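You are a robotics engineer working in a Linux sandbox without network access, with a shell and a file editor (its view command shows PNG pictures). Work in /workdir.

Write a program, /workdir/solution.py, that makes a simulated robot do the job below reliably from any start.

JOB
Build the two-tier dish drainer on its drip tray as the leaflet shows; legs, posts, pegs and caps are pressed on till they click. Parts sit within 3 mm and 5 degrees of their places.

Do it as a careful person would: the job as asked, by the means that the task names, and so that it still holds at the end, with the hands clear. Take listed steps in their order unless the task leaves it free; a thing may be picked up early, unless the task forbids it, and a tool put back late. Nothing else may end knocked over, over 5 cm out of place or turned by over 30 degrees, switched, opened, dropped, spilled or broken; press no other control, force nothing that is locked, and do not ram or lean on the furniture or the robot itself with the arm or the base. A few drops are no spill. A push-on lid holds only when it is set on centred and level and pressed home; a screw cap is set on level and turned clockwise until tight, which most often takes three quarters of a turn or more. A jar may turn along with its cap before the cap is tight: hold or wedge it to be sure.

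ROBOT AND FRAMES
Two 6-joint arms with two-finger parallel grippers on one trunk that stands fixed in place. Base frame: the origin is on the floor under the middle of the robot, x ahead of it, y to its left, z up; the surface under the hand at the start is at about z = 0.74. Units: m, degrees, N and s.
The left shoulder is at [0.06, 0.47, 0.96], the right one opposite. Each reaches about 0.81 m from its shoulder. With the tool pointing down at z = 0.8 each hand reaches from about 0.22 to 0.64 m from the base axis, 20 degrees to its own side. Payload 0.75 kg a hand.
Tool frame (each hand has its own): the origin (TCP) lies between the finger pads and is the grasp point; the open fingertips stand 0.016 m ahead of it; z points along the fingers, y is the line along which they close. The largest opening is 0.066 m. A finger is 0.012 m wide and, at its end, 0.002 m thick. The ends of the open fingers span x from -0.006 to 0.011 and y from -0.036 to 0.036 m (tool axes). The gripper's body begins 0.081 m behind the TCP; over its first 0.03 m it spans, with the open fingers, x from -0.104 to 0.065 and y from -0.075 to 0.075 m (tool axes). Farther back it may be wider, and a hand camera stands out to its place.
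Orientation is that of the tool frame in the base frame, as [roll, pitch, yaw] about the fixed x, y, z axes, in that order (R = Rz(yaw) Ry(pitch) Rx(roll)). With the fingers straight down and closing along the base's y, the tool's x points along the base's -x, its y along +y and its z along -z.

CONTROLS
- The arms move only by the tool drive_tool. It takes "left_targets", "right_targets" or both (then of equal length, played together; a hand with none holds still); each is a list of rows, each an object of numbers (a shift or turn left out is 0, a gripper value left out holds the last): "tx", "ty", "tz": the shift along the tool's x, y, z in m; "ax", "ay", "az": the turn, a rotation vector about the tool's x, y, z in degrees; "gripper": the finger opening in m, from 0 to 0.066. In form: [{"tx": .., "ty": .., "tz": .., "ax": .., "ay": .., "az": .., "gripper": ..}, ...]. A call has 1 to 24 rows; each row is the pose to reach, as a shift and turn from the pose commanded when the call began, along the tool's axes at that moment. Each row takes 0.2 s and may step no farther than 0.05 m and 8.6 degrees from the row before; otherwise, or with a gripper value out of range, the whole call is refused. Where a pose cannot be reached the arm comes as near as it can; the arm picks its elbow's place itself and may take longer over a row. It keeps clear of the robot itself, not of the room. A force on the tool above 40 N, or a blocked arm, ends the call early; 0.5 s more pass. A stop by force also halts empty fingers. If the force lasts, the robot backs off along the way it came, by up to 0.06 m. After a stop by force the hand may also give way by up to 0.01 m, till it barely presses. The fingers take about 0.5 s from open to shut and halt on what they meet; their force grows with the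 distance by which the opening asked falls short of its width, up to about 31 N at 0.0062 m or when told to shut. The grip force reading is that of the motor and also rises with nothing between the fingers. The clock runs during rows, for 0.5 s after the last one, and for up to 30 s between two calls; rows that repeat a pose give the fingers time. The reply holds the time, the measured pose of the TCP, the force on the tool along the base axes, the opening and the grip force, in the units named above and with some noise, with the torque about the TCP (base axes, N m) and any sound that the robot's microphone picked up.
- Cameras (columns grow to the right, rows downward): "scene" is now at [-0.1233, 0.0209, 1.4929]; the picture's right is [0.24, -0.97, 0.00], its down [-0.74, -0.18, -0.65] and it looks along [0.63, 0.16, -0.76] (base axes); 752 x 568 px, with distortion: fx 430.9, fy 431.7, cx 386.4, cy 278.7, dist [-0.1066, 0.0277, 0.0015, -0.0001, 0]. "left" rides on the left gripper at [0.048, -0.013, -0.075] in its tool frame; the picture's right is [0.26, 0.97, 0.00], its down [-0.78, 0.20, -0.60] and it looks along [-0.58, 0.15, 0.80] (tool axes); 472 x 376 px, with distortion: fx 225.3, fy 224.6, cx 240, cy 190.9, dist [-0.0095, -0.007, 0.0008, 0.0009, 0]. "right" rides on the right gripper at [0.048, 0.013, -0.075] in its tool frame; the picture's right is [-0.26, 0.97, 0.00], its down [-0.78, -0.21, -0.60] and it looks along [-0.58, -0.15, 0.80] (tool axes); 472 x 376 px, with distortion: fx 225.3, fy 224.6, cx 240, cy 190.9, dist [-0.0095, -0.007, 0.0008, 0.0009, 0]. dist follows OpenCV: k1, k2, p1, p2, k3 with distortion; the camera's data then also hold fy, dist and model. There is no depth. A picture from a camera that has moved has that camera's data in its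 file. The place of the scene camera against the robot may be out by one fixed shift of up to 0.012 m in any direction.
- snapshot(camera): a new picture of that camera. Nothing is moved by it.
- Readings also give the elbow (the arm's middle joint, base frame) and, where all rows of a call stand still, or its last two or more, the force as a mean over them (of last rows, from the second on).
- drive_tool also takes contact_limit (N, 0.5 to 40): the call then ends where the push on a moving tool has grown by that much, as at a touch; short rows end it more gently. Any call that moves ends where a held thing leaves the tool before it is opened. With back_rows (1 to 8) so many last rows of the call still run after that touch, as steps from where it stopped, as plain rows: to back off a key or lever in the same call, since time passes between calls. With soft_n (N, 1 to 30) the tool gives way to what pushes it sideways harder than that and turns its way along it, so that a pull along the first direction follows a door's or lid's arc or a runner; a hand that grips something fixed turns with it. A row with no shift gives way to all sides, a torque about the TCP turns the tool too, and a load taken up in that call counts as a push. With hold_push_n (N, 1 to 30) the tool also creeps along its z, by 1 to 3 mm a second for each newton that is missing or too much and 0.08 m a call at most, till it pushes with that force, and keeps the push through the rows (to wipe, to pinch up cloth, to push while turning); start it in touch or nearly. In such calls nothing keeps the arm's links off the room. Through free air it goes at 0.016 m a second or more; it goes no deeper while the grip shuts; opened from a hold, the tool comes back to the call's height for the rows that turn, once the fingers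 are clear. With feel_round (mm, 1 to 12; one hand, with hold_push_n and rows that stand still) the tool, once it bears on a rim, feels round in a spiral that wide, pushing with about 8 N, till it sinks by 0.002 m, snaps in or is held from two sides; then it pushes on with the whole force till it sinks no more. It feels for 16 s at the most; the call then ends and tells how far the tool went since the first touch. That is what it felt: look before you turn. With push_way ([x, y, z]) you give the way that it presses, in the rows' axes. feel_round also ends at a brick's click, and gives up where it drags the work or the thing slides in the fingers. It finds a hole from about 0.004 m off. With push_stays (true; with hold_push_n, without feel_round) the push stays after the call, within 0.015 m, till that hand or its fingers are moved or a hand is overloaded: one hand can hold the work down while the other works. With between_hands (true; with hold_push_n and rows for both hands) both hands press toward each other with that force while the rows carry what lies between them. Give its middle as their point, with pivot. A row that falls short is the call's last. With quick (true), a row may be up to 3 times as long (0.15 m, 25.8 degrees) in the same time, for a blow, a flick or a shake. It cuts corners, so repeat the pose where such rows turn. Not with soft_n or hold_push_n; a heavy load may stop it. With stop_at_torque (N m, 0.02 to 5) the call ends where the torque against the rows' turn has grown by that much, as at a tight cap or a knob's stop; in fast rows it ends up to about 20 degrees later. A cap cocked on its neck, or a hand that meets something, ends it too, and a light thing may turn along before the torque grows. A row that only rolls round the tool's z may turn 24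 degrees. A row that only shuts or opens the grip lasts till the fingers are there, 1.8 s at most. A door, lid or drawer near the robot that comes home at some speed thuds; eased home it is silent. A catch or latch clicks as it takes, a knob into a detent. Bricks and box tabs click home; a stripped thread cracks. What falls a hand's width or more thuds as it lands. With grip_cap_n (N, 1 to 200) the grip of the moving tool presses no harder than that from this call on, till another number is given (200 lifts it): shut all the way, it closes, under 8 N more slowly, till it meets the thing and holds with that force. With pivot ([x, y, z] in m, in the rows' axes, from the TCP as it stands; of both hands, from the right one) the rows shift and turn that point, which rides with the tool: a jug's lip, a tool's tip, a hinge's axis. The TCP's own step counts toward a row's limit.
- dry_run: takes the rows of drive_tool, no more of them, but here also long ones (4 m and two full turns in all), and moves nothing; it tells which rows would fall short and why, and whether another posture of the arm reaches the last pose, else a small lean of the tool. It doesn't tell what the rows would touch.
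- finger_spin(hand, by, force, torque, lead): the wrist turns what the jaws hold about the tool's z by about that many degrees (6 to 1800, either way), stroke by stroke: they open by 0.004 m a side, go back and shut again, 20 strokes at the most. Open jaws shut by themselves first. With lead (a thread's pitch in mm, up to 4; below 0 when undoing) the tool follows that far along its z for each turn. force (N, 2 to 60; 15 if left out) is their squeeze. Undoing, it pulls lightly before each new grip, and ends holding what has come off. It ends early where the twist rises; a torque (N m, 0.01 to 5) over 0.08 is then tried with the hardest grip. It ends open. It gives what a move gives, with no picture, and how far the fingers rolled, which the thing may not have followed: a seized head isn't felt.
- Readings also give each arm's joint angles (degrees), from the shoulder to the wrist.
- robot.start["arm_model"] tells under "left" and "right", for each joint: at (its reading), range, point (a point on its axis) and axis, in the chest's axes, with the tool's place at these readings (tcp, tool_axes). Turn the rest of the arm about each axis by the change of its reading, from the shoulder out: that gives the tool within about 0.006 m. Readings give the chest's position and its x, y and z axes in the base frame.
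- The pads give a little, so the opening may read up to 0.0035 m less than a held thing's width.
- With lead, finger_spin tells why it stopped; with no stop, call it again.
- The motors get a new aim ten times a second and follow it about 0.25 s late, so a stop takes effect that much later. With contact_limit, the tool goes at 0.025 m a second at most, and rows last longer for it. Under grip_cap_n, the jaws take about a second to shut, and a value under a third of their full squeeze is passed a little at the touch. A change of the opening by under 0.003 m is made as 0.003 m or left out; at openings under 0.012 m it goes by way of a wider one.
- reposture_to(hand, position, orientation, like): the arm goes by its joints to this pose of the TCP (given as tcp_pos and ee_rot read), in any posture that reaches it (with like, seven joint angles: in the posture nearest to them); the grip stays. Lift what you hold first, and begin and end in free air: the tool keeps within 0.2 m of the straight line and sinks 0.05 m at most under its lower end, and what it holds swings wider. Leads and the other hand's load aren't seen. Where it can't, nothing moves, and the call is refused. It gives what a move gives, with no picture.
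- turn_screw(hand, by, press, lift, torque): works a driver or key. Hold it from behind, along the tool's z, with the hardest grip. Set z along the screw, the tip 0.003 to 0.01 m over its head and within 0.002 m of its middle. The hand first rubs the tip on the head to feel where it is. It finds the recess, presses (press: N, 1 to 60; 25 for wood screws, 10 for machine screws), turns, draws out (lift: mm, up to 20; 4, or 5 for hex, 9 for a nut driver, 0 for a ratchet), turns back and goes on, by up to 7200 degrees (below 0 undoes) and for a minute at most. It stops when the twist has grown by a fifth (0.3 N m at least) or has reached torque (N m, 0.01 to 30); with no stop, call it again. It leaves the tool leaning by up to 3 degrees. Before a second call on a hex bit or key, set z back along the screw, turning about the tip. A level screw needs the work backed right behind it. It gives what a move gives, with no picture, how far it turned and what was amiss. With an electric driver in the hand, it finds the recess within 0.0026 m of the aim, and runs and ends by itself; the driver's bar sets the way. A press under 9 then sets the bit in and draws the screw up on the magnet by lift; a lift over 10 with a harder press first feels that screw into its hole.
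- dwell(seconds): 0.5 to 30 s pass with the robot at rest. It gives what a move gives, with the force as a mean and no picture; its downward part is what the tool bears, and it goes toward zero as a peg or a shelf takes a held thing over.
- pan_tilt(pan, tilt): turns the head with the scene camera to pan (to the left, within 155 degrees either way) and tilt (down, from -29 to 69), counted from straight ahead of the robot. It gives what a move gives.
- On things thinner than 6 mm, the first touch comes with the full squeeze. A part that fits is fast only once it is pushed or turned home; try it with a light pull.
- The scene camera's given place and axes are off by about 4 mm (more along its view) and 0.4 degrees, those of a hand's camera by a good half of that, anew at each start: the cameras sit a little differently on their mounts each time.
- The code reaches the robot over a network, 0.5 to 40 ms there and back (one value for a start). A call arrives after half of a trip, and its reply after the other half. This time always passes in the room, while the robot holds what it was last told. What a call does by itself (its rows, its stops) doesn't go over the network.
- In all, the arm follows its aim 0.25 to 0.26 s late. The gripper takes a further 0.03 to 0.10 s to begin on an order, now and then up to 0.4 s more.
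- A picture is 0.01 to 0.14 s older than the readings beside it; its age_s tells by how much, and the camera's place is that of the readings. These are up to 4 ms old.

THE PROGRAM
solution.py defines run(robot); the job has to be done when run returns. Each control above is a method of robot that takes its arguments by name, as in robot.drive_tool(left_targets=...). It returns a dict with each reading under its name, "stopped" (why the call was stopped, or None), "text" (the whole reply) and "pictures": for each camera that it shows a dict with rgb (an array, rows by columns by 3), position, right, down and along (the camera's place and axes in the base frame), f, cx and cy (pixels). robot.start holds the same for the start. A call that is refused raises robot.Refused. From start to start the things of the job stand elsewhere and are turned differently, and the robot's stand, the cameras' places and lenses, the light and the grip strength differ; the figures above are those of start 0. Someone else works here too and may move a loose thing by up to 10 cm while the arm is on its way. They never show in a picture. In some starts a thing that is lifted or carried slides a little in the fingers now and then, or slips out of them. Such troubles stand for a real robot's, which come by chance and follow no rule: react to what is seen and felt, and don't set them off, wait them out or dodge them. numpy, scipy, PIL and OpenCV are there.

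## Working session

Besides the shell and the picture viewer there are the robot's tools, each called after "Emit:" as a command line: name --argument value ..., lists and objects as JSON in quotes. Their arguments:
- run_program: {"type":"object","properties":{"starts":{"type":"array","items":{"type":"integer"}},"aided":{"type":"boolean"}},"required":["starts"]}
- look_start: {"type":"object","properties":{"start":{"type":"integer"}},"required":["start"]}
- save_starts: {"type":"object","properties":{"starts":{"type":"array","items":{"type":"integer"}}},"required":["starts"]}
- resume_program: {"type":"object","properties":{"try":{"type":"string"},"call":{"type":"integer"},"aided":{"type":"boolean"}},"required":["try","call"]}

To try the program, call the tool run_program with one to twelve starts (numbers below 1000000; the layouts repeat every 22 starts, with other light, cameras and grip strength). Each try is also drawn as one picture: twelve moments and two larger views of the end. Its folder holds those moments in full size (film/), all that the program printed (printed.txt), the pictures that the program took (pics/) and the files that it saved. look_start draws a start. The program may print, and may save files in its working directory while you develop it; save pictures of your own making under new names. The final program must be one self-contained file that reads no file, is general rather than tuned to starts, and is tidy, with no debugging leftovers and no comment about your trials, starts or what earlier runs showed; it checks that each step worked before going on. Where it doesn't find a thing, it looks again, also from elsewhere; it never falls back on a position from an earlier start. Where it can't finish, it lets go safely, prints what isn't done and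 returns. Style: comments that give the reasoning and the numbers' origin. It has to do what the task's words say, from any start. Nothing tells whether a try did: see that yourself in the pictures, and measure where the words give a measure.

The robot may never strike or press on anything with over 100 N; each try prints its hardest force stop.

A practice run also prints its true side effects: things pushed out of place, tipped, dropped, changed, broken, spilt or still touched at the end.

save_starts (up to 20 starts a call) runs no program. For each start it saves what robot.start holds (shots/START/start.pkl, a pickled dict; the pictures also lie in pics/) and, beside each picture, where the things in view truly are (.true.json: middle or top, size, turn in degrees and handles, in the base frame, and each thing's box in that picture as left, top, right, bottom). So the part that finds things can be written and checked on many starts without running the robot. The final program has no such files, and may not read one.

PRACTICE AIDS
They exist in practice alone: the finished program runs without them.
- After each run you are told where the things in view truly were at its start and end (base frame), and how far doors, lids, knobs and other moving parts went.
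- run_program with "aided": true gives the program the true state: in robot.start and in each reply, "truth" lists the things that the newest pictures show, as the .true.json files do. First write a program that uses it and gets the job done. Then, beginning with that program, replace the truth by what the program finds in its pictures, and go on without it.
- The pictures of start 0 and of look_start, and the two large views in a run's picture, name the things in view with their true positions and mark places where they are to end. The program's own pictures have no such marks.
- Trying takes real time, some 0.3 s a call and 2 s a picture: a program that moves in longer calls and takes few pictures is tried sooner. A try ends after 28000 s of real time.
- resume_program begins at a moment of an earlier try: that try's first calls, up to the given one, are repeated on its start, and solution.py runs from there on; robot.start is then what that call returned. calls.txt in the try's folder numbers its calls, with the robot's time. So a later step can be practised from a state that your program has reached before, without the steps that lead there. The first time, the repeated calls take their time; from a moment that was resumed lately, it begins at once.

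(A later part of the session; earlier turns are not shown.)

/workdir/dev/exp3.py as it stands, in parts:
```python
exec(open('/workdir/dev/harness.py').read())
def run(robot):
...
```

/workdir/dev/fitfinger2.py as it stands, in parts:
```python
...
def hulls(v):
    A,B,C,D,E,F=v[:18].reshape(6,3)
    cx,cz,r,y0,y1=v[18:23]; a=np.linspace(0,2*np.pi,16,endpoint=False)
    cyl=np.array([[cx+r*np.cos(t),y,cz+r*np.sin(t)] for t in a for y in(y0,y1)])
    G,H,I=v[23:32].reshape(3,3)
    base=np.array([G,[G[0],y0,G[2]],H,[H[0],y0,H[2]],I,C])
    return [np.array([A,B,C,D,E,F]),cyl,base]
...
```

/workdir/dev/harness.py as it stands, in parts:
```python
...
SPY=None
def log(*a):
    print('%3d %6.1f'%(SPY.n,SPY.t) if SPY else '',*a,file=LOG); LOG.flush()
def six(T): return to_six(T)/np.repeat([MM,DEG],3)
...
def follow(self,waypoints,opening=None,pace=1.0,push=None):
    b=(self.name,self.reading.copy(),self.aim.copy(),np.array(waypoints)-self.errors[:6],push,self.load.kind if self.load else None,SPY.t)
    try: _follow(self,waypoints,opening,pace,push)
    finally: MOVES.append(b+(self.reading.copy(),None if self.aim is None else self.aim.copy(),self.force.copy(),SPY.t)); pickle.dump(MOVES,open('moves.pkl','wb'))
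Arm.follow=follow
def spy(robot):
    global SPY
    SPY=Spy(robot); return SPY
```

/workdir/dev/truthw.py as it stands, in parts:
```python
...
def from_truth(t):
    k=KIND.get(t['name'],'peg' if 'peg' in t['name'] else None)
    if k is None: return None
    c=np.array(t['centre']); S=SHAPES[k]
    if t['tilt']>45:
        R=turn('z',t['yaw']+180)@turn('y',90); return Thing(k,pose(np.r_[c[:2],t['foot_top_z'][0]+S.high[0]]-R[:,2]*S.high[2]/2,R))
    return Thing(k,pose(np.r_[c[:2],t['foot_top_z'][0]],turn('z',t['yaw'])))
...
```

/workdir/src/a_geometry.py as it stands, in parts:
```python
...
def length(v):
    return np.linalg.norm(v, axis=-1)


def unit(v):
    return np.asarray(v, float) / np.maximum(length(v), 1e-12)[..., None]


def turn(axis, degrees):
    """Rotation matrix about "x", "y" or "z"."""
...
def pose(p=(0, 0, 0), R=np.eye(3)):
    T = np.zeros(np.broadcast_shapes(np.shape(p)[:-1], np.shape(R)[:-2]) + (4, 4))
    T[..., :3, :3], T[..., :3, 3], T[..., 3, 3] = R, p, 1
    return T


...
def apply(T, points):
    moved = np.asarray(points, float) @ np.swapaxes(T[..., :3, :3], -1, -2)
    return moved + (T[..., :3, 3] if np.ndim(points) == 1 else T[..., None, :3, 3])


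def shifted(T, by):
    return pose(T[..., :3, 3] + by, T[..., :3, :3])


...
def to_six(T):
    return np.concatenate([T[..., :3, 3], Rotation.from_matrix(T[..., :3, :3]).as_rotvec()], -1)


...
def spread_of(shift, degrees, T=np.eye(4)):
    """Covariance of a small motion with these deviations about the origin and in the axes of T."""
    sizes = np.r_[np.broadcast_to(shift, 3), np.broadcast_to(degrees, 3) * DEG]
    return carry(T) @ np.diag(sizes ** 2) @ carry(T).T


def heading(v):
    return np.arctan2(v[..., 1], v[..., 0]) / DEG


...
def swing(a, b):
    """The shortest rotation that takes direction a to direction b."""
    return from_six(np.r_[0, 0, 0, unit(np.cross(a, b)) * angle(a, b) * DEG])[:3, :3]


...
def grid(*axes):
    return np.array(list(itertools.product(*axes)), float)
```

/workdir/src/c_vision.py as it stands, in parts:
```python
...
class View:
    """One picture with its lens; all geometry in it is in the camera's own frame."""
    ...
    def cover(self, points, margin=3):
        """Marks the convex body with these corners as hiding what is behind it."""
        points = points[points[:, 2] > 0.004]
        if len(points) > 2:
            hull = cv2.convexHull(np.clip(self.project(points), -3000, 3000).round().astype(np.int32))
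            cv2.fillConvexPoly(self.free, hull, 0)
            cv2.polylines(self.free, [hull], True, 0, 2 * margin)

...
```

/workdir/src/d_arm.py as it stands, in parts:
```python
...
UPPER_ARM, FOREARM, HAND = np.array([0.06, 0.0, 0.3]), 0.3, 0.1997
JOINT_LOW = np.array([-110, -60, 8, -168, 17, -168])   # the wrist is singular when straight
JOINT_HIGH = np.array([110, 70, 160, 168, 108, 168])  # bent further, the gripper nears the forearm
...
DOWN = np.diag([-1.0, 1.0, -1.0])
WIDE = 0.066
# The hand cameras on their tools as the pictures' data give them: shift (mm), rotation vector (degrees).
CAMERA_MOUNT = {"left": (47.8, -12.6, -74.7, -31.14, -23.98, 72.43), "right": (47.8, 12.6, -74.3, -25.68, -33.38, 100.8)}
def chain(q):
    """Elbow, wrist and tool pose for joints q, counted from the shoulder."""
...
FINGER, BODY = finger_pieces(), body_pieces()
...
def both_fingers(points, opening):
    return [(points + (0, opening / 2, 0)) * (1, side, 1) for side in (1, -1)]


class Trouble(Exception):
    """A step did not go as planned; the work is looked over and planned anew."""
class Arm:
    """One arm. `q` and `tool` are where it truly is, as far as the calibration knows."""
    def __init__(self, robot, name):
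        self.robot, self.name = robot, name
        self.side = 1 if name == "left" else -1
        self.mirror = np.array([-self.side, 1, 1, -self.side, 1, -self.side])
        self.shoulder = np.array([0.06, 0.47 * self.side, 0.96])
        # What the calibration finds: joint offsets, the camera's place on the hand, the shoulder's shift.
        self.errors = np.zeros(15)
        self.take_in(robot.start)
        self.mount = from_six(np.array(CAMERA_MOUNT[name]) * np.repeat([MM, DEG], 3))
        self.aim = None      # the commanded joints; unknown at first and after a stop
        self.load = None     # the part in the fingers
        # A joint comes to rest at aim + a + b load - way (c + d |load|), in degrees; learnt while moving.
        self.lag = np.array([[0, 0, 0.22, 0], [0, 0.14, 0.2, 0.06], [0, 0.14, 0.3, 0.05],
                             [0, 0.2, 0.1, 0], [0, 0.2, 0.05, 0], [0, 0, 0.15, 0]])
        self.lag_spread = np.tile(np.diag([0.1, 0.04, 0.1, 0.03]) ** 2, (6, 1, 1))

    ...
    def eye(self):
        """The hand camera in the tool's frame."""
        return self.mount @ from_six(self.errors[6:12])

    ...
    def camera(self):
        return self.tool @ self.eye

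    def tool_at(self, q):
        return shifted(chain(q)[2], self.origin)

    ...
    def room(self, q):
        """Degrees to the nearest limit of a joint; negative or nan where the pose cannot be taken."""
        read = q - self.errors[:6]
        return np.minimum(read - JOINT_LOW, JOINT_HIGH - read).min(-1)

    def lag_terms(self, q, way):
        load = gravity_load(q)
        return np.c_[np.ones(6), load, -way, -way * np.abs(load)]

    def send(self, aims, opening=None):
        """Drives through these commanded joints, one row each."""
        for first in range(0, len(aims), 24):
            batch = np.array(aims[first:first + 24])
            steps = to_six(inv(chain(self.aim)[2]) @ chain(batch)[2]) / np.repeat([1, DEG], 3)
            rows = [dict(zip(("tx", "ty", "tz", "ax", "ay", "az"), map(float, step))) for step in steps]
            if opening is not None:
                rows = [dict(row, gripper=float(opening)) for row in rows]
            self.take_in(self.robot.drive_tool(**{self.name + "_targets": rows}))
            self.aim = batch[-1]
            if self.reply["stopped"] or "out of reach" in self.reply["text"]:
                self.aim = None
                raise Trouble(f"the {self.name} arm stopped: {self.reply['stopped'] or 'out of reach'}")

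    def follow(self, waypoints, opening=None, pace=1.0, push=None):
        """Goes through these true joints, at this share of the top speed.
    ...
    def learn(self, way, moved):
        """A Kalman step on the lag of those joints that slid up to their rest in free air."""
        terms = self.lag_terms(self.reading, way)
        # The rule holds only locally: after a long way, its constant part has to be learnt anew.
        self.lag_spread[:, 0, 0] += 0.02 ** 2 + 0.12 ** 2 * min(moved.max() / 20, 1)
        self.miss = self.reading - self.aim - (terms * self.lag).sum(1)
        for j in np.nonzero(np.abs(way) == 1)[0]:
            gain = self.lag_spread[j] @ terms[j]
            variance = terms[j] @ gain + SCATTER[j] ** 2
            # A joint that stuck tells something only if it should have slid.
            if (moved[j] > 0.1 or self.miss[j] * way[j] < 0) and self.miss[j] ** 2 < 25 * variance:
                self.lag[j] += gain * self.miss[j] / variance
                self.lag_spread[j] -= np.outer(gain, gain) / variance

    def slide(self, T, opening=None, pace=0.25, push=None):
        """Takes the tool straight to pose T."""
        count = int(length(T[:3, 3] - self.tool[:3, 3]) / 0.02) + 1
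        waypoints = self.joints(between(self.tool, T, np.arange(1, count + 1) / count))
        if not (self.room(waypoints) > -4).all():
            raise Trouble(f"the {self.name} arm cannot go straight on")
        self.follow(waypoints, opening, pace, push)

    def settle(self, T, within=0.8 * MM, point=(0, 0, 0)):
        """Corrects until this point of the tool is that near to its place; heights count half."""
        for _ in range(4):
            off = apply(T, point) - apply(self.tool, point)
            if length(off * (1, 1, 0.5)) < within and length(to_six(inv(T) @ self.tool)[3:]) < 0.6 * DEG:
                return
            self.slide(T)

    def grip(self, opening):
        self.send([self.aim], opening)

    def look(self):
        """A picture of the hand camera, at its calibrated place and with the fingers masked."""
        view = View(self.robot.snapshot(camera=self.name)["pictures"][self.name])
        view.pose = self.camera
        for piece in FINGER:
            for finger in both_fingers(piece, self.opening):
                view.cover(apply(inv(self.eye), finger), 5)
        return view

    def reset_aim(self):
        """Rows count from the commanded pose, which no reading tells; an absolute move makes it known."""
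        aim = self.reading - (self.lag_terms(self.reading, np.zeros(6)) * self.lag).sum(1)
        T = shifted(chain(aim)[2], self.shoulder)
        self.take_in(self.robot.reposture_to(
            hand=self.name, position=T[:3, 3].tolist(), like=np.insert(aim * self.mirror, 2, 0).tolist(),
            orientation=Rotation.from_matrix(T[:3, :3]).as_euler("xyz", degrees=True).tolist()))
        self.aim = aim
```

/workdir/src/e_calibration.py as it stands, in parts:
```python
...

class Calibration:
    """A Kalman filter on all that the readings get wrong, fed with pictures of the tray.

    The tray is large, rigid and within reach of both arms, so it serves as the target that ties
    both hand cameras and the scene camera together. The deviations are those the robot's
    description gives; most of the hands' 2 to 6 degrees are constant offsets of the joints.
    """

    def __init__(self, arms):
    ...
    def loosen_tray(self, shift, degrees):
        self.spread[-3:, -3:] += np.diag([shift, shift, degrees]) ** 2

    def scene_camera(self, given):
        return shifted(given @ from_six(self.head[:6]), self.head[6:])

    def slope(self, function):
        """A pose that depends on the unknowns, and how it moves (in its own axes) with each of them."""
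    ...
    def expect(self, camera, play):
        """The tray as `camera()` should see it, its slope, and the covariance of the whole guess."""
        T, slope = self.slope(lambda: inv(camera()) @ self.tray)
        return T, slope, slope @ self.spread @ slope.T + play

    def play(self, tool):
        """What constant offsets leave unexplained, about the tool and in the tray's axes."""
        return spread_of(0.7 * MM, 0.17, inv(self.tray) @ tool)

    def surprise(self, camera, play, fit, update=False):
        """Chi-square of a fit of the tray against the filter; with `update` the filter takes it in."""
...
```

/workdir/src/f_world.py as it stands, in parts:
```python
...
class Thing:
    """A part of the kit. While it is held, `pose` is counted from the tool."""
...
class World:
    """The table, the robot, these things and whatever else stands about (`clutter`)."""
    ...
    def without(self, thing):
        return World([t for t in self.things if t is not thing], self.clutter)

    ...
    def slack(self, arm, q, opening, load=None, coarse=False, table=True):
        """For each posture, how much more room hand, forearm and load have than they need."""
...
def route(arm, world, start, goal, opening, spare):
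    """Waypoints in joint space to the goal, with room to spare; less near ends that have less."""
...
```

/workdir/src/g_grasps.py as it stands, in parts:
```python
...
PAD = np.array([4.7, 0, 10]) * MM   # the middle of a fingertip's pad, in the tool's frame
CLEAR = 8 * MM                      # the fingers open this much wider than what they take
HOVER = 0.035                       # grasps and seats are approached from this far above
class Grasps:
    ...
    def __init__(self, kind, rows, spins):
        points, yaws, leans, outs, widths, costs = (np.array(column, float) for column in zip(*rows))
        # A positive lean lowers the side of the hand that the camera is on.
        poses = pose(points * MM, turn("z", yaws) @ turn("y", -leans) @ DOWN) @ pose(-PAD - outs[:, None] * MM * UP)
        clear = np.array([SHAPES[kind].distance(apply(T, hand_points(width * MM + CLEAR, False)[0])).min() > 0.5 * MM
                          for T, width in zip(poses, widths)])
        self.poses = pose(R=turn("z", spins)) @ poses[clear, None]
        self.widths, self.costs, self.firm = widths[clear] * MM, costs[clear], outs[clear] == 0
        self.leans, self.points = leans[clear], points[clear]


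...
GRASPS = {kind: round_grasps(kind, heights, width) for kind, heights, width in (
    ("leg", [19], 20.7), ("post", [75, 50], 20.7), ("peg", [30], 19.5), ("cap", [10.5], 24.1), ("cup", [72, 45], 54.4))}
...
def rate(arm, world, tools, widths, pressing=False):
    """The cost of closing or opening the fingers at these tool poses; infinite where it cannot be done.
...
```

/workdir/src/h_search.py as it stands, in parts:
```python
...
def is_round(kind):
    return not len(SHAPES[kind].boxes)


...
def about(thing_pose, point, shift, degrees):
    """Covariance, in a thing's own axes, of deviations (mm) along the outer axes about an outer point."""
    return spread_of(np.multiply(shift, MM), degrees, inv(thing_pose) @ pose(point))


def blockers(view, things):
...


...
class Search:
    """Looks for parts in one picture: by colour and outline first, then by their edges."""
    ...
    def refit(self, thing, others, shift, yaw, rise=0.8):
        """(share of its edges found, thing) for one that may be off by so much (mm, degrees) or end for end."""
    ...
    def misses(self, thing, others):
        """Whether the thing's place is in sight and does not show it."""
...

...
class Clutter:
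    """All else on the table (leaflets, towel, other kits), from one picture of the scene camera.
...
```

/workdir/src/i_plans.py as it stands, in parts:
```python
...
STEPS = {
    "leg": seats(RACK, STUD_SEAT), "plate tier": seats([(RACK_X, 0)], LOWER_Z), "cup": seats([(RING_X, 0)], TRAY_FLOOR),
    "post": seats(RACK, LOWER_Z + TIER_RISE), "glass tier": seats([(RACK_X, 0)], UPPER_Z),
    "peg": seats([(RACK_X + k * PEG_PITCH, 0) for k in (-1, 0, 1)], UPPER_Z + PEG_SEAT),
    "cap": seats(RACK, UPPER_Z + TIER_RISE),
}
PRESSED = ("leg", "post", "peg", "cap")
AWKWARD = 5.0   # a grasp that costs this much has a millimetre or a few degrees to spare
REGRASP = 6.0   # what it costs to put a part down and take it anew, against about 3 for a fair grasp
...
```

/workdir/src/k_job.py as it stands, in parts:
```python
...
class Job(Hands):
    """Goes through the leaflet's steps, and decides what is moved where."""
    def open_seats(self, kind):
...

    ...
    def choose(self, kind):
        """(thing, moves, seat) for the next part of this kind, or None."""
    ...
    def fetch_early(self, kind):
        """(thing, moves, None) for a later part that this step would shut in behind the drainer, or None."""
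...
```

```bash
cd /workdir; kill -- -$(cat /tmp/bash_jobs.1000/c6724063ec7d/pid) 2>/dev/null; tail -n +8 /tmp/o1; tail -n +9 /tmp/o2; grep -h "heard" runs/*/log.txt | head -3
cat > src/j_hands.py <<'E'
# ---------------------------------------------------------------- looking and moving

class Eyes:
    """Keeps the calibration and the things' places up to date, and moves the arms among them."""

    def __init__(self, robot):
        self.robot, self.pan = robot, None
        self.arms = [Arm(robot, "left"), Arm(robot, "right")]
        self.calibration = Calibration(self.arms)
        self.loose, self.clutter = [], None
        self.doubted = []   # what a closer look did not bear out
        self.built = []     # these count from the tray

    @property
    def drainer(self):
        return [Thing(part.kind, self.calibration.tray @ part.pose) for part in self.built]

    @property
    def world(self):
        return World(self.loose + self.drainer, self.clutter)

    def missing(self, kind):
        return len(STEPS[kind]) - sum(t.kind == kind for t in self.loose + self.built)

    def travel(self, arm, goal, opening=None):
        """Takes the arm to these joints; the less room there is, the slower."""
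        for other in self.arms:
            if other is not arm:
                self.park(other)
        self.drive(arm, goal, opening)

    def drive(self, arm, goal, opening=None):
        width = arm.opening if opening is None else max(opening, arm.opening)
        for spare, pace in ((0.022, 1.0), (0.010, 0.5), (0.003, 0.25)):
            way = route(arm, self.world, arm.q, goal, width, spare)
            if way is not None:
                # The arm runs 0.25 s late and would cut corners, so it halts at each.
                return arm.follow(np.repeat(way, 2, 0)[:-1], opening, pace * (1 if arm.load is None else 0.7))
        raise Trouble(f"there is no way for the {arm.name} arm")

    def park(self, arm):
        """Out to the arm's own side, clear of the other arm and of the scene camera's view."""
        goal = arm.joints(pose((0.2, 0.66 * arm.side, 1.05), turn("z", 55 * arm.side) @ DOWN))
        if np.abs(arm.q - goal).max() > 8:
            self.drive(arm, goal)

    # ---- the drainer

    def fit_drainer(self, view, camera, play, in_the_way):
        """Fits what is built so far to a picture; a fit that agrees with the calibration refines it."""
        expected, _, spread = self.calibration.expect(camera, play)
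        fit = view.fit([(part.shape, part.pose) for part in self.built], expected, 2.25 * spread,
                       blockers(view, in_the_way))
        # Right fits find 0.6 to 0.8 of the edges, wrong ones 0.2.
        fit.good = fit.share > 0.45 and fit.count > 60 and self.calibration.surprise(camera, play, fit) < 45
        if fit.good:
            self.calibration.surprise(camera, play, fit, update=True)
            view.pose = camera()
        return fit

    def see_drainer(self, arm, view):
        """The tray's pose as this hand sees it just now, or None."""
        held = [] if arm.load is None else [Thing(arm.load.kind, arm.tool @ arm.load.pose)]
        fit = self.fit_drainer(view, lambda: arm.camera, self.calibration.play(arm.tool), self.loose + held)
        return view.pose @ fit.pose if fit.good else None

    def calibrate(self, arm):
        """Looks at the tray from those postures that tell most about the arm's errors."""
        cal, random, count = self.calibration, np.random.default_rng(arm.looks), 1500
        outward = heading(cal.tray[:3, 3] - arm.origin)
        R = (turn("z", outward + random.uniform(-75, 75, count)) @ turn("y", random.uniform(-55, 5, count))
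             @ DOWN @ turn("z", random.uniform(-140, 140, count)))
        # The camera aims at the tray with the part of its picture that lies beside the fingers.
        targets = apply(cal.tray, random.uniform(-1, 1, (count, 3)) * (0.08, 0.03, 0))
        sight = arm.eye[:3, 3] + random.uniform(0.19, 0.36, (count, 1)) * unit((-0.35, 0.1 * arm.side, 1))
        q = arm.joints(pose(targets - (R @ sight[..., None])[..., 0], R))
        q = q[arm.room(q) > 8]
        q = q[(self.world.slack(arm, q, WIDE, coarse=True) > 0.02) & (arm.tool_at(q)[:, 2, 3] > TABLE + 0.1)][:120]
        slopes = [cal.slope(lambda: inv(arm.tool_at(r + arm.errors[:6]) @ arm.eye) @ cal.tray)[1] for r in q]
        plays = [cal.play(T) for T in arm.tool_at(q)]
        failed, left = 0, list(range(len(q)))
        while arm.views < VIEWS:
            if failed == 2 or not left:
                raise Trouble(f"the {arm.name} camera does not find the tray")
            gains = np.array([np.linalg.slogdet(np.eye(6) + np.linalg.solve(plays[i], slopes[i] @ cal.spread @ slopes[i].T))[1]
                              for i in left])
            # Until one picture has been fitted the hand may be centimetres off, so it stays high.
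            merit = gains - np.abs(q[left] - arm.q).max(1) / 200 if arm.views else arm.tool_at(q[left])[:, 2, 3]
            self.travel(arm, q[left.pop(np.argmax(merit))], WIDE)
            good = self.see_drainer(arm, arm.look()) is not None
            arm.views, failed = arm.views + good, 0 if good else failed + 1

    # ---- the table

    def scene(self, pan):
        """(picture of the scene camera with the arms masked, the fit of the drainer in it)."""
        if pan != self.pan:
            self.robot.pan_tilt(pan=pan, tilt=52)   # at this tilt it sees both edges of the table
            self.pan = pan
        view = View(self.robot.snapshot(camera="scene")["pictures"]["scene"])
        given, cal = view.pose, self.calibration
        view.pose = cal.scene_camera(given)
        for arm in self.arms:
            for hull in arm.hulls():
                view.cover(apply(inv(view.pose), hull))

        def fitted():
            return self.fit_drainer(view, lambda: cal.scene_camera(given), spread_of(0.7 * MM, 0.15), self.loose)

        fit = fitted() if self.built else None
        if fit is None or not fit.good and fit.count > 200:
            tray = self.find_tray(view)
            if tray is not None:
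                self.built = self.built or [Thing("tray", np.eye(4))]
                cal.place[:] = *tray[:2, 3], heading(tray[:3, 0])
                cal.loosen_tray(0.01, 2)
                fitted()
        return view

    def find_tray(self, view):
        """The tray's pose: bare by its colour, built upon by a wide search round where it stood."""
        if len(self.built) < 6:
            found = Search(view).find("tray", 1, [])
            return found[0].pose if found else None
        fit = view.fit([(part.shape, part.pose) for part in self.built], inv(view.pose) @ self.calibration.tray,
                       spread_of((0.04, 0.04, 0.001), (0.2, 0.2, 8)), tries=30)
        return view.pose @ fit.pose if fit.share > 0.5 else None

    def take_stock(self, search, supports=()):
        """Strikes out the loose things that a picture shows to be gone, and looks for all that are missing."""
        self.loose = [t for t in self.loose if not search.misses(t, self.world.without(t).things)]
        for kind, support in itertools.product(STEPS, [None, *supports]):
            known = self.loose + self.drainer
            if self.missing(kind) and (support is None or is_round(kind)):
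                self.loose += search.find(kind, self.missing(kind), known, self.doubted,
                                          None if support is None else known[len(self.loose) + support])

    def survey(self):
        """Looks the table over with the arms out of the way, turning the head if something is missing."""
        for arm in self.arms:
            self.park(arm)
        for pan in (0, 25, -25):
            search = Search(self.scene(pan))
            if self.built:
                self.take_stock(search)
                if len(self.built) == 1 and (pan == 0 or self.clutter is None):
                    self.clutter = Clutter(search, self.loose + self.drainer)
                if not any(map(self.missing, STEPS)):
                    break
        if not self.built:
            raise Trouble("the tray is not to be seen")

    # ---- close looks

    def see_loose(self, arm, thing):
        """Finds a loose thing near where it is thought to be."""
        search = Search(arm.look())
        # A post may stand on its board or beside it.
        share, seen = search.refit(thing, self.world.without(thing).things, 5, 8, 4 if thing.kind == "post" else 0.8)
        if share < 0.4 or search.misses(seen, []):
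            self.loose.remove(thing)
            self.doubted.append(thing)
            raise Trouble(f"the {thing.kind} is not where it was")
        thing.pose = seen.pose

    def see_load(self, arm, view):
        """Finds the held part; between flat pads it is far surer across them than along them."""
        load, fits = arm.load, []
        for slip in (1, 4):
            spread = about(load.pose, PAD, (2 * slip, 0.7, 2 * slip), (1.2 * slip ** 0.5, 3 * slip, 1.2 * slip ** 0.5))
            fits.append(view.fit([(load.shape, np.eye(4))], inv(arm.eye) @ load.pose, spread))
            if fits[0].share > 0.6:
                break
        fit = max(fits, key=lambda f: f.share + 0.05 * (f is fits[0]))
        if fit.share < 0.35:
            raise Trouble(f"the {load.kind} is not seen in the fingers")
        load.pose = arm.eye @ fit.pose


class Hands(Eyes):
    """Takes parts, puts them down and fits them."""

    def best_tool(self, arm, world, tools, width, pressing=False):
        costs = rate(arm, world, tools, width, pressing)
        costs += np.nan_to_num(np.abs(arm.joints(tools) - arm.q).max(1)) / 400
        if not np.isfinite(costs.min()):
            raise Trouble(f"the {arm.name} hand has no room")
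        return tools[np.argmin(costs)]

    def clear_of(self, arm, tool, thing):
        """The tool raised until the fingertips are well above the thing, as far as the arm allows."""
        top = apply(thing.pose, thing.shape.corners)[:, 2].max()
        raised = shifted(tool, np.linspace(max(top + 0.03 - tool[2, 3], HOVER), HOVER, 5)[:, None] * UP)
        return raised[np.argmax(arm.room(arm.joints(raised)) > 0)]

    def close_on(self, arm, thing, tools, width):
        """Looks at a thing from above, and closes the fingers at the best of `tools()`."""
        for look in range(3):
            tool = self.best_tool(arm, self.world.without(thing), tools(), width)
            above = self.clear_of(arm, tool, thing)
            off = to_six(inv(above) @ arm.tool)
            if look and length(off[:3]) < 8 * MM and length(off[3:]) < 6 * DEG:
                break
            self.travel(arm, arm.joints(above), min(width + CLEAR, WIDE))
            self.see_loose(arm, thing)
        arm.settle(shifted(above, -0.008 * UP), 1.2 * MM)
        arm.slide(tool)
        arm.settle(tool, 1.2 * MM)
        arm.grip(0)
        return tool

    def take(self, arm, thing, k):
        grasps = GRASPS[thing.kind]
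        width = grasps.widths[k]
        tool = self.close_on(arm, thing, lambda: thing.pose @ grasps.poses[k], width)
        if not width - 6 * MM < arm.opening < width + 4 * MM:
            self.let_go(arm, thing, width)
            raise Trouble(f"the fingers did not close on the {thing.kind} as they should")
        # The jaws have squared and centred the part; along them it lies as it lay.
        point = apply(tool, PAD)
        off = (apply(inv(arm.tool), point) - PAD) * (1, 0, 1)
        arm.load = Thing(thing.kind, shifted(inv(tool) @ thing.pose, off))
        self.loose.remove(thing)
        arm.slide(shifted(arm.tool, HOVER * UP))
        self.see_load(arm, arm.look())

    def let_go(self, arm, thing, width):
        arm.load = None
        arm.grip(min(width + CLEAR, WIDE))
        arm.slide(self.clear_of(arm, arm.tool, thing))

    def bring_over(self, arm, T, pressing=False):
        """Carries the load to above pose T; returns the tool's pose for the load at T."""
        grasps = GRASPS[arm.load.kind]
        tool = self.best_tool(arm, self.world, T @ grasps.spins @ inv(arm.load.pose), arm.opening + 1 * MM, pressing)
        self.travel(arm, arm.joints(shifted(tool, HOVER * UP)))
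        return tool

    def aligned(self, arm, T, near):
        """The tool's pose, nearest to `near`, that has the load at T."""
        load = arm.load.pose
        if is_round(arm.load.kind):
            R = swing(near[:3, :3] @ load[:3, 2], T[:3, 2]) @ near[:3, :3]
            return pose(T[:3, 3] - R @ load[:3, 3], R)
        return min(T @ GRASPS[arm.load.kind].spins @ inv(load), key=lambda tool: length(to_six(inv(near) @ tool)[3:]))

    def put_down(self, arm, T):
        """Rests the load on the table."""
        tool = self.bring_over(arm, T)
        self.see_load(arm, arm.look())
        tool = self.aligned(arm, T, tool)
        arm.slide(shifted(tool, 5 * MM * UP))
        arm.settle(shifted(tool, 3 * MM * UP), 1.5 * MM)
        arm.slide(tool, pace=0.12, push=-1.5 * UP)
        self.loose.append(Thing(arm.load.kind, shifted(T, (arm.tool[:3, 3] - tool[:3, 3]) * (1, 1, 0))))
        self.let_go(arm, self.loose[-1], arm.opening + 1 * MM)

    def line_up(self, arm, seat):
        """Holds the load just over its spigots or ring; returns the seat's pose and the tool's for it."""
        tool = self.bring_over(arm, self.calibration.tray @ seat, arm.load.kind in PRESSED)
        for height in (ENTRY + 4 * MM, ENTRY + 1 * MM):
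            view = arm.look()
            self.see_load(arm, view)
            tray = self.see_drainer(arm, view)
            if tray is None:
                raise Trouble("the drainer is not where it was")
            tool = self.aligned(arm, tray @ seat, tool)
            socket = apply(inv(tool), (tray @ seat)[:3, 3])
            if height > ENTRY + 2 * MM:
                arm.slide(shifted(tool, height * UP))
            arm.settle(shifted(tool, height * UP), point=socket)
        return tray @ seat, tool

    def press(self, arm, T, tool):
        """Feeds the load in and pushes harder and harder; true if it clicks or, unpressed, gets home."""
        pressed, arm.clicked = arm.load.kind in PRESSED, False
        arm.slide(shifted(tool, (ENTRY - 4 * MM) * UP), pace=0.12)
        for force in (3, 6, 9, 12, 16, 20, 25, 30) if pressed else (1, 2, 3, 4, 6, 8):
            height = (arm.tool @ arm.load.pose)[2, 3] - T[2, 3]
            if arm.clicked if pressed else height < 0.5 * MM:
                break
            # Aimed only a little ahead, the hand is not pulled sideways by the part.
            arm.follow([arm.joints(shifted(tool, max(height - 4 * MM, 0) * UP))], pace=0.15, push=-force * UP)
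        arm.follow([arm.q], push=0 * UP)
        return arm.clicked if pressed else (arm.tool @ arm.load.pose)[2, 3] - T[2, 3] < 3 * MM

    def fit_on(self, arm, seat):
        """Sets the load on its seat, presses it home and checks how it sits."""
        kind = arm.load.kind
        for _ in range(3):
            T, tool = self.line_up(arm, seat)
            if self.press(arm, T, tool):
                break
            arm.slide(shifted(tool, HOVER * UP), pace=0.12)
        else:
            raise Trouble(f"the {kind} does not go home")
        self.built.append(Thing(kind, seat))
        self.calibration.loosen_tray(0.4 * MM, 0.1)   # the tray may have given way a little
        self.let_go(arm, Thing(kind, T), arm.opening + 1 * MM)
        self.check_seat(arm)

    def check_seat(self, arm):
        """Measures the last part against the drainer; one that sits badly counts as loose again."""
        view, part = arm.look(), self.built.pop()
        thing = Thing(part.kind, self.calibration.tray @ part.pose)
        fit = view.fit([(part.shape, np.eye(4))], inv(view.pose) @ thing.pose, spread_of((1.5 * MM, 1.5 * MM, 5 * MM), 2),
                       blockers(view, self.drainer))
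        off = inv(thing.pose) @ view.pose @ fit.pose
        self.built.append(part)
        self.last_off = off
E
python3 - <<'E'
s=open('/workdir/src/d_arm.py').read()
s=s.replace("[-110, -60, 8, -168, 17, -168])   # the wrist is singular when straight","[-110, -60, 15, -168, 17, -168])   # elbow and wrist are singular when straight")
s=s.replace('''        self.load = None     # the part in the fingers
''','''        self.load = None     # the part in the fingers
        self.clicked = False
        self.looks = self.views = 0   # pictures taken, and those of them that served to calibrate
''')
s=s.replace('''            self.aim = batch[-1]
''','''            self.aim = batch[-1]
            self.clicked |= any(line.startswith("heard") and ("snap" in line or "click" in line)
                                for line in self.reply["text"].splitlines())
''')
s=s.replace('''        view.pose = self.camera
''','''        view.pose = self.camera
        self.looks += 1
''')
s=s.replace('''    def lag_terms''','''    def hulls(self):
        """The corners of convex bodies that hold the whole arm."""
        elbow, wrist, tool = chain(self.q)
        joints, cube = np.array([-0.15 * UP, 0 * UP, elbow, wrist]) + self.origin, grid(*[(-0.06, 0.06)] * 3)
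        hand = np.vstack(BODY + both_fingers(np.vstack(FINGER), self.opening))
        return [np.vstack([a + cube, b + cube]) for a, b in zip(joints, joints[1:])] + [
            (apply(self.tool, hand)[:, None] + cube / 5).reshape(-1, 3)]

    def lag_terms''',1)
s=s.replace('''        self.miss = self.reading''','''        miss = self.reading''').replace("self.miss","miss")
s=s.replace('''    def reset_aim(self):
        """Rows count from the commanded pose, which no reading tells; an absolute move makes it known."""
        aim = self.reading - (self.lag_terms(self.reading, np.zeros(6)) * self.lag).sum(1)
''','''    def resting_aim(self):
        return self.reading - (self.lag_terms(self.reading, np.zeros(6)) * self.lag).sum(1)

    def reset_aim(self):
        """Rows count from the commanded pose, which no reading tells; an absolute move makes it known."""
        aim = self.resting_aim()
''')
open('/workdir/src/d_arm.py','w').write(s)
s=open('/workdir/src/g_grasps.py').read()
s=s.replace('''        self.poses = pose(R=turn("z", spins)) @ poses[clear, None]
''','''        self.spins = pose(R=turn("z", spins))
        self.poses = self.spins @ poses[clear, None]
''')
open('/workdir/src/g_grasps.py','w').write(s)
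s=open('/workdir/src/i_plans.py').read()
s=s.replace('''AWKWARD =''','''ENTRY = 12.6 * MM   # spigots, and the cup's ring, rise this far over their seats
AWKWARD =''')
open('/workdir/src/i_plans.py','w').write(s)
s=open('/workdir/src/e_calibration.py').read()
s=s.replace('''class Calibration''','''VIEWS = 7   # so many pictures of the tray bring an arm's errors down to about 1 mm and 0.2 degrees


class Calibration''')
open('/workdir/src/e_calibration.py','w').write(s)
s=open('/workdir/src/k_job.py').read()
s+='''
    def next_move(self, kind):
        plan = None
        if kind not in self.prepared:
            plan = self.fetch_early(kind)
            if plan is None:
                self.prepared.add(kind)
        plan = plan or self.choose(kind)
        if plan is None:
            raise Trouble(f"no {kind} can be brought to its seat")
        return plan

    def advance(self, kind):
        """Makes one move toward the step with this kind of part."""
        self.take_stock(Search(self.scene(0)))
        thing, moves, seat = self.next_move(kind)
        arm, k, place = moves[0]
        self.take(arm, thing, k)
        if place is None:
            self.fit_on(arm, seat)
        else:
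            self.put_down(arm, place)

    def prepare(self):
        self.survey()
        if min(arm.views for arm in self.arms) < VIEWS:
            for arm in self.arms:
                self.calibrate(arm)
            self.loose = []   # with the scene camera calibrated too, everything is found better
            self.survey()

    def recover(self):
        for arm in self.arms:
            if arm.aim is None:
                arm.reset_aim()
            if arm.load is not None:
                raise SystemExit

    def work(self):
        self.prepared = set()
        for _ in range(6):
            try:
                self.recover()
                self.prepare()
                for kind in STEPS:
                    while self.open_seats(kind):
                        self.advance(kind)
                for arm in self.arms:
                    self.park(arm)
                return
            except Trouble as trouble:
                print(trouble)
'''
open('/workdir/src/k_job.py','w').write(s)
E
cd dev; python3 - <<'E'
s=open('harness.py').read()
s+='''
_print=print
def print(*a,**k):
    if 'file' in k: return _print(*a,**k)
    log('PRINT',*a); _print('%.0f'%SPY.t,*a)
def wrapm(cls,name,before=None,after=None):
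    f=getattr(cls,name)
    def g(self,*a,**k):
        if before: before(self,*a,**k)
        t=time.process_time(); r=f(self,*a,**k)
        if after: after(self,r,time.process_time()-t,*a,**k)
        return r
    setattr(cls,name,g)
def true_near(thing):
    th=[t for t in (SPY.truth or []) if from_truth(t) and from_truth(t).kind==thing.kind]
    if not th: return None
    t=min(th,key=lambda t:length(np.array(t['centre'])-thing.middle)); return ((np.array(t['centre'])-thing.middle)*1e3,'tilt',t['tilt'],t['size'] if thing.kind=='peg' else '')
wrapm(Job,'next_move',after=lambda s,r,dt,kind:log('===== PLAN %.0fs'%dt,kind,r[0].kind,r[0].middle*1e3,'axis',r[0].pose[:3,2],[(a.name,k,GRASPS[r[0].kind].leans[k],GRASPS[r[0].kind].points[k].tolist(),bool(GRASPS[r[0].kind].firm[k]),None if T is None else (np.round(T[:3,3]*1e3).tolist(),np.round(T[:3,2],1).tolist())) for a,k,T in r[1]],None if r[2] is None else r[2][:3,3]*1e3))
wrapm(Eyes,'see_loose',after=lambda s,r,dt,a,t:log(' loose',t.middle*1e3,'truth-',true_near(t)))
wrapm(Eyes,'see_load',after=lambda s,r,dt,a,v:log(' load open %.1f'%(a.opening*1e3),'F %.0f'%a.reply[a.name+'_finger_force'],'truth-',true_near(Thing(a.load.kind,a.tool@a.load.pose))))
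wrapm(Eyes,'calibrate',after=lambda s,r,dt,a:log('errors',a.errors[:6],a.errors[6:9]*1e3,a.errors[9:12]/DEG,a.errors[12:]*1e3))
wrapm(Eyes,'take_stock',after=lambda s,r,dt,*a:log('stock %.0fs'%dt,{k:s.missing(k) for k in STEPS if s.missing(k)}))
wrapm(Hands,'close_on',after=lambda s,r,dt,a,*x:log(' closed %.1f'%(a.opening*1e3),'off',six(inv(r)@a.tool),'q',a.q))
wrapm(Hands,'check_seat',after=lambda s,r,dt,a:log(' SEAT',s.built[-1].kind,six(s.last_off),'truth-',true_near(s.drainer[-1])))
PRESS=[None]
wrapm(Hands,'press',before=lambda s,a,T,tool:(PRESS.__setitem__(0,T),state(a,'start'),log('  q',a.q)),after=lambda s,r,dt,*a:(PRESS.__setitem__(0,None),log(' pressed',r)))
def state(a,what):
    off=inv(PRESS[0])@a.tool@a.load.pose; log('  ',what,'at',off[:3,3]*1e3,'axis',off[:2,2]/DEG,'F',a.force,'open %.1f'%(a.opening*1e3))
wrapm(Arm,'follow',after=lambda a,r,dt,w,opening=None,pace=1,push=None:PRESS[0] is not None and state(a,'push %s'%(None if push is None else -push[2])))
_find=Search.find
def find(self,*a,**k):
    View.fit=_fit
    try: return _find(self,*a,**k)
    finally: View.fit=fit
Search.find=find
def run(robot):
    J=Job(spy(robot))
    try: J.work()
    except BaseException: log(traceback.format_exc()); print('CRASH',traceback.format_exc()[-300:])
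    print('built',len(J.built)-1,'of 18, cpu %.0f'%time.process_time())
'''
s=s.replace("pickle.dump(MOVES,open('moves.pkl','wb'))","len(MOVES)%10==0 and pickle.dump(MOVES,open('moves.pkl','wb'))")
open('harness.py','w').write(s)
E
echo "exec(open('/workdir/dev/harness.py').read())" > ../solution.py; python3 -c "
import os; os.chdir('/tmp'); import time; t=time.time(); exec(open('/workdir/dev/harness.py').read()); _print(time.process_time())"
```

```text
7 79s leg <peg [ 0.62 -0.26]> r45 r-38 r-48 r122>l-38 | pla l-36[0, 67] | cup r12 | pos r58!5 l38 l-58 l-38 | gla r-12[0, 0] | peg r-42 r128>r-42 FAIL[([0.63, -0.07], inf)][0.5] | cap r12 l32 r0 r24
8 76s leg l45 l52 l-52 l-48 | pla l0[0, 0] | cup r-12 | pos l12 l38 l12 l-12 | gla r54[0, 0] | peg l-42 r-66 r-42 | cap l24 r38 l0 r24
19 87s leg <peg [ 0.61 -0.16]> l-66>l-38 r58 l-42 r-52 | pla l46[22, 0] | cup r-32 | pos l-32 l-38>r-38 l38 l-52 | gla r-12[0, 0] | peg r-42 r-66 r12 | cap r38 r12 r24 r12
 64  133.3    [drive_tool] None | heard: snap
 93  174.4    [drive_tool] None | heard: snap
128  229.1    [drive_tool] None | heard: snap
1.124328302
```

Emit:
run_program --starts '[66,70,74,83]' --aided true

```text
start 66: the program ran to its end; ended at 464 s after 256 calls; force stops 0; side effects: dr lower is still touched; picture: runs/018_start66/film.png
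truly, at the start (base frame, m): drip tray middle [0.491, 0.179, 0.751], turned -91.0 degrees; cutlery cup middle [0.644, 0.093, 0.783], turned 125.0 degrees; plate tier middle [0.403, 0.526, 0.761], turned 126.0 degrees; glass tier middle [0.441, -0.165, 0.761], turned -87.0 degrees; short leg middle [0.656, 0.198, 0.75], turned 177.0 degrees; long post middle [0.629, 0.491, 0.801], turned -92.0 degrees; corner cap middle [0.3, 0.1, 0.751], turned 44.0 degrees; short leg middle [0.335, 0.199, 0.75], turned 133.0 degrees; long post middle [0.626, 0.433, 0.801], turned -92.0 degrees; corner cap middle [0.372, 0.257, 0.751], turned -95.0 degrees; short leg middle [0.271, 0.313, 0.75], turned 4.0 degrees; long post middle [0.623, 0.375, 0.801], turned -92.0 degrees; corner cap middle [0.314, -0.02, 0.751], turned -174.0 degrees; short leg middle [0.347, 0.308, 0.75], turned -21.0 degrees; long post middle [0.621, 0.317, 0.801], turned -92.0 degrees; corner cap middle [0.26, -0.028, 0.751], turned -169.0 degrees
truly, at the end (base frame, m): drip tray middle [0.486, 0.182, 0.751], turned -91.0 degrees; cutlery cup middle [0.644, 0.093, 0.783], turned 125.0 degrees; plate tier middle [0.488, 0.216, 0.818], turned 89.0 degrees; glass tier middle [0.441, -0.165, 0.761], turned -87.0 degrees; short leg middle [0.42, 0.108, 0.771], turned 177.0 degrees; long post middle [0.629, 0.491, 0.801], turned -92.0 degrees; corner cap middle [0.3, 0.1, 0.751], turned 44.0 degrees; short leg middle [0.554, 0.326, 0.771], turned -132.0 degrees; long post middle [0.626, 0.433, 0.801], turned -92.0 degrees; corner cap middle [0.295, 0.242, 0.751], turned -94.0 degrees; short leg middle [0.424, 0.328, 0.771], turned 52.0 degrees; long post middle [0.623, 0.375, 0.801], turned -92.0 degrees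; corner cap middle [0.314, -0.02, 0.751], turned -174.0 degrees; short leg middle [0.55, 0.106, 0.771], turned 177.0 degrees; long post middle [0.621, 0.317, 0.801], turned -92.0 degrees; corner cap middle [0.26, -0.028, 0.751], turned -169.0 degrees
147 the fingers did not close on the peg as they should
464 the drainer is not where it was
464 CRASH Traceback (most recent call last):
  File "<string>", line 82, in run
  File "/workdir/src/k_job.py", line 84, in work
    self.recover()
    ~~~~~~~~~~~~^^
  File "/workdir/src/k_job.py", line 78, in recover
    raise SystemExit
SystemExit

464 built 4 of 18, cpu 68

start 70: the program ran to its end; ended at 218 s after 90 calls; force stops 0; side effects: dr leg0 is still touched; picture: runs/018_start70/film.png
truly, at the start (base frame, m): drip tray middle [0.491, 0.034, 0.751], turned -91.0 degrees; cutlery cup middle [0.52, -0.505, 0.783], turned -85.0 degrees; plate tier middle [0.349, 0.346, 0.761], turned -89.0 degrees; glass tier middle [0.44, -0.302, 0.761], turned -90.0 degrees; short leg middle [0.332, 0.162, 0.75], turned 52.0 degrees; long post middle [0.495, 0.428, 0.801], turned -59.0 degrees; corner cap middle [0.637, -0.041, 0.751], turned 50.0 degrees; short leg middle [0.264, 0.112, 0.75], turned -101.0 degrees; long post middle [0.525, 0.379, 0.801], turned -59.0 degrees; corner cap middle [0.309, 0.036, 0.751], turned -60.0 degrees; short leg middle [0.354, -0.15, 0.75], turned 174.0 degrees; long post middle [0.555, 0.329, 0.801], turned -59.0 degrees; corner cap middle [0.368, -0.029, 0.751], turned -168.0 degrees; short leg middle [0.295, -0.075, 0.75], turned 16.0 degrees; long post middle [0.585, 0.279, 0.801], turned -59.0 degrees; corner cap middle [0.33, -0.194, 0.751], turned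 -148.0 degrees
truly, at the end (base frame, m): drip tray middle [0.491, 0.034, 0.751], turned -91.0 degrees; cutlery cup middle [0.52, -0.505, 0.783], turned -85.0 degrees; plate tier middle [0.349, 0.346, 0.761], turned -89.0 degrees; glass tier middle [0.44, -0.302, 0.761], turned -90.0 degrees; short leg middle [0.554, 0.177, 0.804], turned -150.0 degrees; long post middle [0.495, 0.428, 0.801], turned -59.0 degrees; corner cap middle [0.274, -0.148, 0.751], turned -56.0 degrees; short leg middle [0.264, 0.112, 0.75], turned -101.0 degrees; long post middle [0.525, 0.379, 0.801], turned -59.0 degrees; corner cap middle [0.309, 0.036, 0.751], turned -60.0 degrees; short leg middle [0.354, -0.15, 0.75], turned 174.0 degrees; long post middle [0.555, 0.329, 0.801], turned -59.0 degrees; corner cap middle [0.368, -0.029, 0.751], turned -168.0 degrees; short leg middle [0.295, -0.075, 0.75], turned 16.0 degrees; long post middle [0.585, 0.279, 0.801], turned -59.0 degrees; corner cap middle [0.33, -0.194, 0.751], turned -148.0 degrees
181 the left hand has no room
218 the drainer is not where it was
218 CRASH Traceback (most recent call last):
  File "<string>", line 82, in run
  File "/workdir/src/k_job.py", line 84, in work
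    self.recover()
    ~~~~~~~~~~~~^^
  File "/workdir/src/k_job.py", line 78, in recover
    raise SystemExit
SystemExit

218 built 0 of 18, cpu 47

start 74: the program ran to its end; ended at 180 s after 73 calls; force stops 0; side effects: none; picture: runs/018_start74/film.png
truly, at the start (base frame, m): drip tray middle [0.513, 0.077, 0.751], turned -91.0 degrees; cutlery cup middle [0.576, -0.351, 0.783], turned -180.0 degrees; plate tier middle [0.44, 0.392, 0.761], turned -90.0 degrees; glass tier middle [0.397, -0.369, 0.761], turned 117.0 degrees; short leg middle [0.368, 0.024, 0.75], turned 4.0 degrees; long post middle [0.568, 0.467, 0.801], turned -83.0 degrees; corner cap middle [0.334, -0.188, 0.751], turned 3.0 degrees; short leg middle [0.3, 0.352, 0.75], turned 54.0 degrees; long post middle [0.575, 0.41, 0.801], turned -83.0 degrees; corner cap middle [0.282, -0.13, 0.751], turned 94.0 degrees; short leg middle [0.292, 0.14, 0.75], turned 94.0 degrees; long post middle [0.582, 0.352, 0.801], turned -83.0 degrees; corner cap middle [0.456, -0.135, 0.751], turned 147.0 degrees; short leg middle [0.317, 0.248, 0.75], turned -51.0 degrees; long post middle [0.588, 0.295, 0.801], turned -83.0 degrees; corner cap middle [0.365, 0.141, 0.751], turned -125.0 degrees
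truly, at the end (base frame, m): drip tray middle [0.513, 0.077, 0.751], turned -91.0 degrees; cutlery cup middle [0.576, -0.351, 0.783], turned -180.0 degrees; plate tier middle [0.44, 0.392, 0.761], turned -90.0 degrees; glass tier middle [0.397, -0.369, 0.761], turned 117.0 degrees; short leg middle [0.368, 0.024, 0.75], turned 4.0 degrees; long post middle [0.568, 0.467, 0.801], turned -83.0 degrees; corner cap middle [0.334, -0.188, 0.751], turned 3.0 degrees; short leg middle [0.3, 0.352, 0.75], turned 54.0 degrees; long post middle [0.575, 0.41, 0.801], turned -83.0 degrees; corner cap middle [0.282, -0.13, 0.751], turned 94.0 degrees; short leg middle [0.292, 0.14, 0.75], turned 94.0 degrees; long post middle [0.582, 0.352, 0.801], turned -83.0 degrees; corner cap middle [0.456, -0.135, 0.751], turned 147.0 degrees; short leg middle [0.317, 0.248, 0.75], turned -51.0 degrees; long post middle [0.588, 0.295, 0.801], turned -83.0 degrees; corner cap middle [0.365, 0.141, 0.751], turned -125.0 degrees
87 the right camera does not find the tray
112 the right camera does not find the tray
129 the right camera does not find the tray
144 the right camera does not find the tray
163 the right camera does not find the tray
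180 the right camera does not find the tray
180 built 0 of 18, cpu 34

start 83: the program ran to its end; ended at 141 s after 54 calls; force stops 0; side effects: dr cap2 is still touched; picture: runs/018_start83/film.png
truly, at the start (base frame, m): drip tray middle [0.493, 0.08, 0.751], turned -90.0 degrees; cutlery cup middle [0.633, -0.072, 0.783], turned 1.0 degrees; plate tier middle [0.369, 0.378, 0.761], turned 179.0 degrees; glass tier middle [0.433, -0.342, 0.761], turned 93.0 degrees; short leg middle [0.357, 0.152, 0.75], turned 126.0 degrees; long post middle [0.593, 0.479, 0.801], turned -72.0 degrees; corner cap middle [0.581, -0.15, 0.751], turned -66.0 degrees; short leg middle [0.361, -0.135, 0.75], turned 13.0 degrees; long post middle [0.611, 0.424, 0.801], turned -72.0 degrees; corner cap middle [0.291, -0.208, 0.751], turned 17.0 degrees; short leg middle [0.375, 0.057, 0.75], turned 88.0 degrees; long post middle [0.629, 0.369, 0.801], turned -72.0 degrees; corner cap middle [0.649, 0.133, 0.751], turned -154.0 degrees; short leg middle [0.34, 0.214, 0.75], turned -31.0 degrees; long post middle [0.647, 0.314, 0.801], turned -72.0 degrees; corner cap middle [0.314, -0.002, 0.751], turned -78.0 degrees
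truly, at the end (base frame, m): drip tray middle [0.493, 0.08, 0.751], turned -90.0 degrees; cutlery cup middle [0.633, -0.072, 0.783], turned 1.0 degrees; plate tier middle [0.369, 0.378, 0.761], turned 179.0 degrees; glass tier middle [0.433, -0.342, 0.761], turned 93.0 degrees; short leg middle [0.357, 0.152, 0.75], turned 126.0 degrees; long post middle [0.593, 0.479, 0.801], turned -72.0 degrees; corner cap middle [0.581, -0.15, 0.751], turned -66.0 degrees; short leg middle [0.361, -0.135, 0.75], turned 13.0 degrees; long post middle [0.611, 0.424, 0.801], turned -72.0 degrees; corner cap middle [0.291, -0.208, 0.751], turned 17.0 degrees; short leg middle [0.375, 0.057, 0.75], turned 88.0 degrees; long post middle [0.629, 0.369, 0.801], turned -72.0 degrees; corner cap middle [0.65, 0.133, 0.785], turned -154.0 degrees; short leg middle [0.34, 0.214, 0.75], turned -31.0 degrees; long post middle [0.647, 0.314, 0.801], turned -72.0 degrees; corner cap middle [0.314, -0.002, 0.751], turned -78.0 degrees
141 the left hand has no room
141 CRASH Traceback (most recent call last):
  File "<string>", line 82, in run
  File "/workdir/src/k_job.py", line 84, in work
    self.recover()
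    ~~~~~~~~~~~~^^
  File "/workdir/src/k_job.py", line 78, in recover
    raise SystemExit
SystemExit

141 built 0 of 18, cpu 34
```

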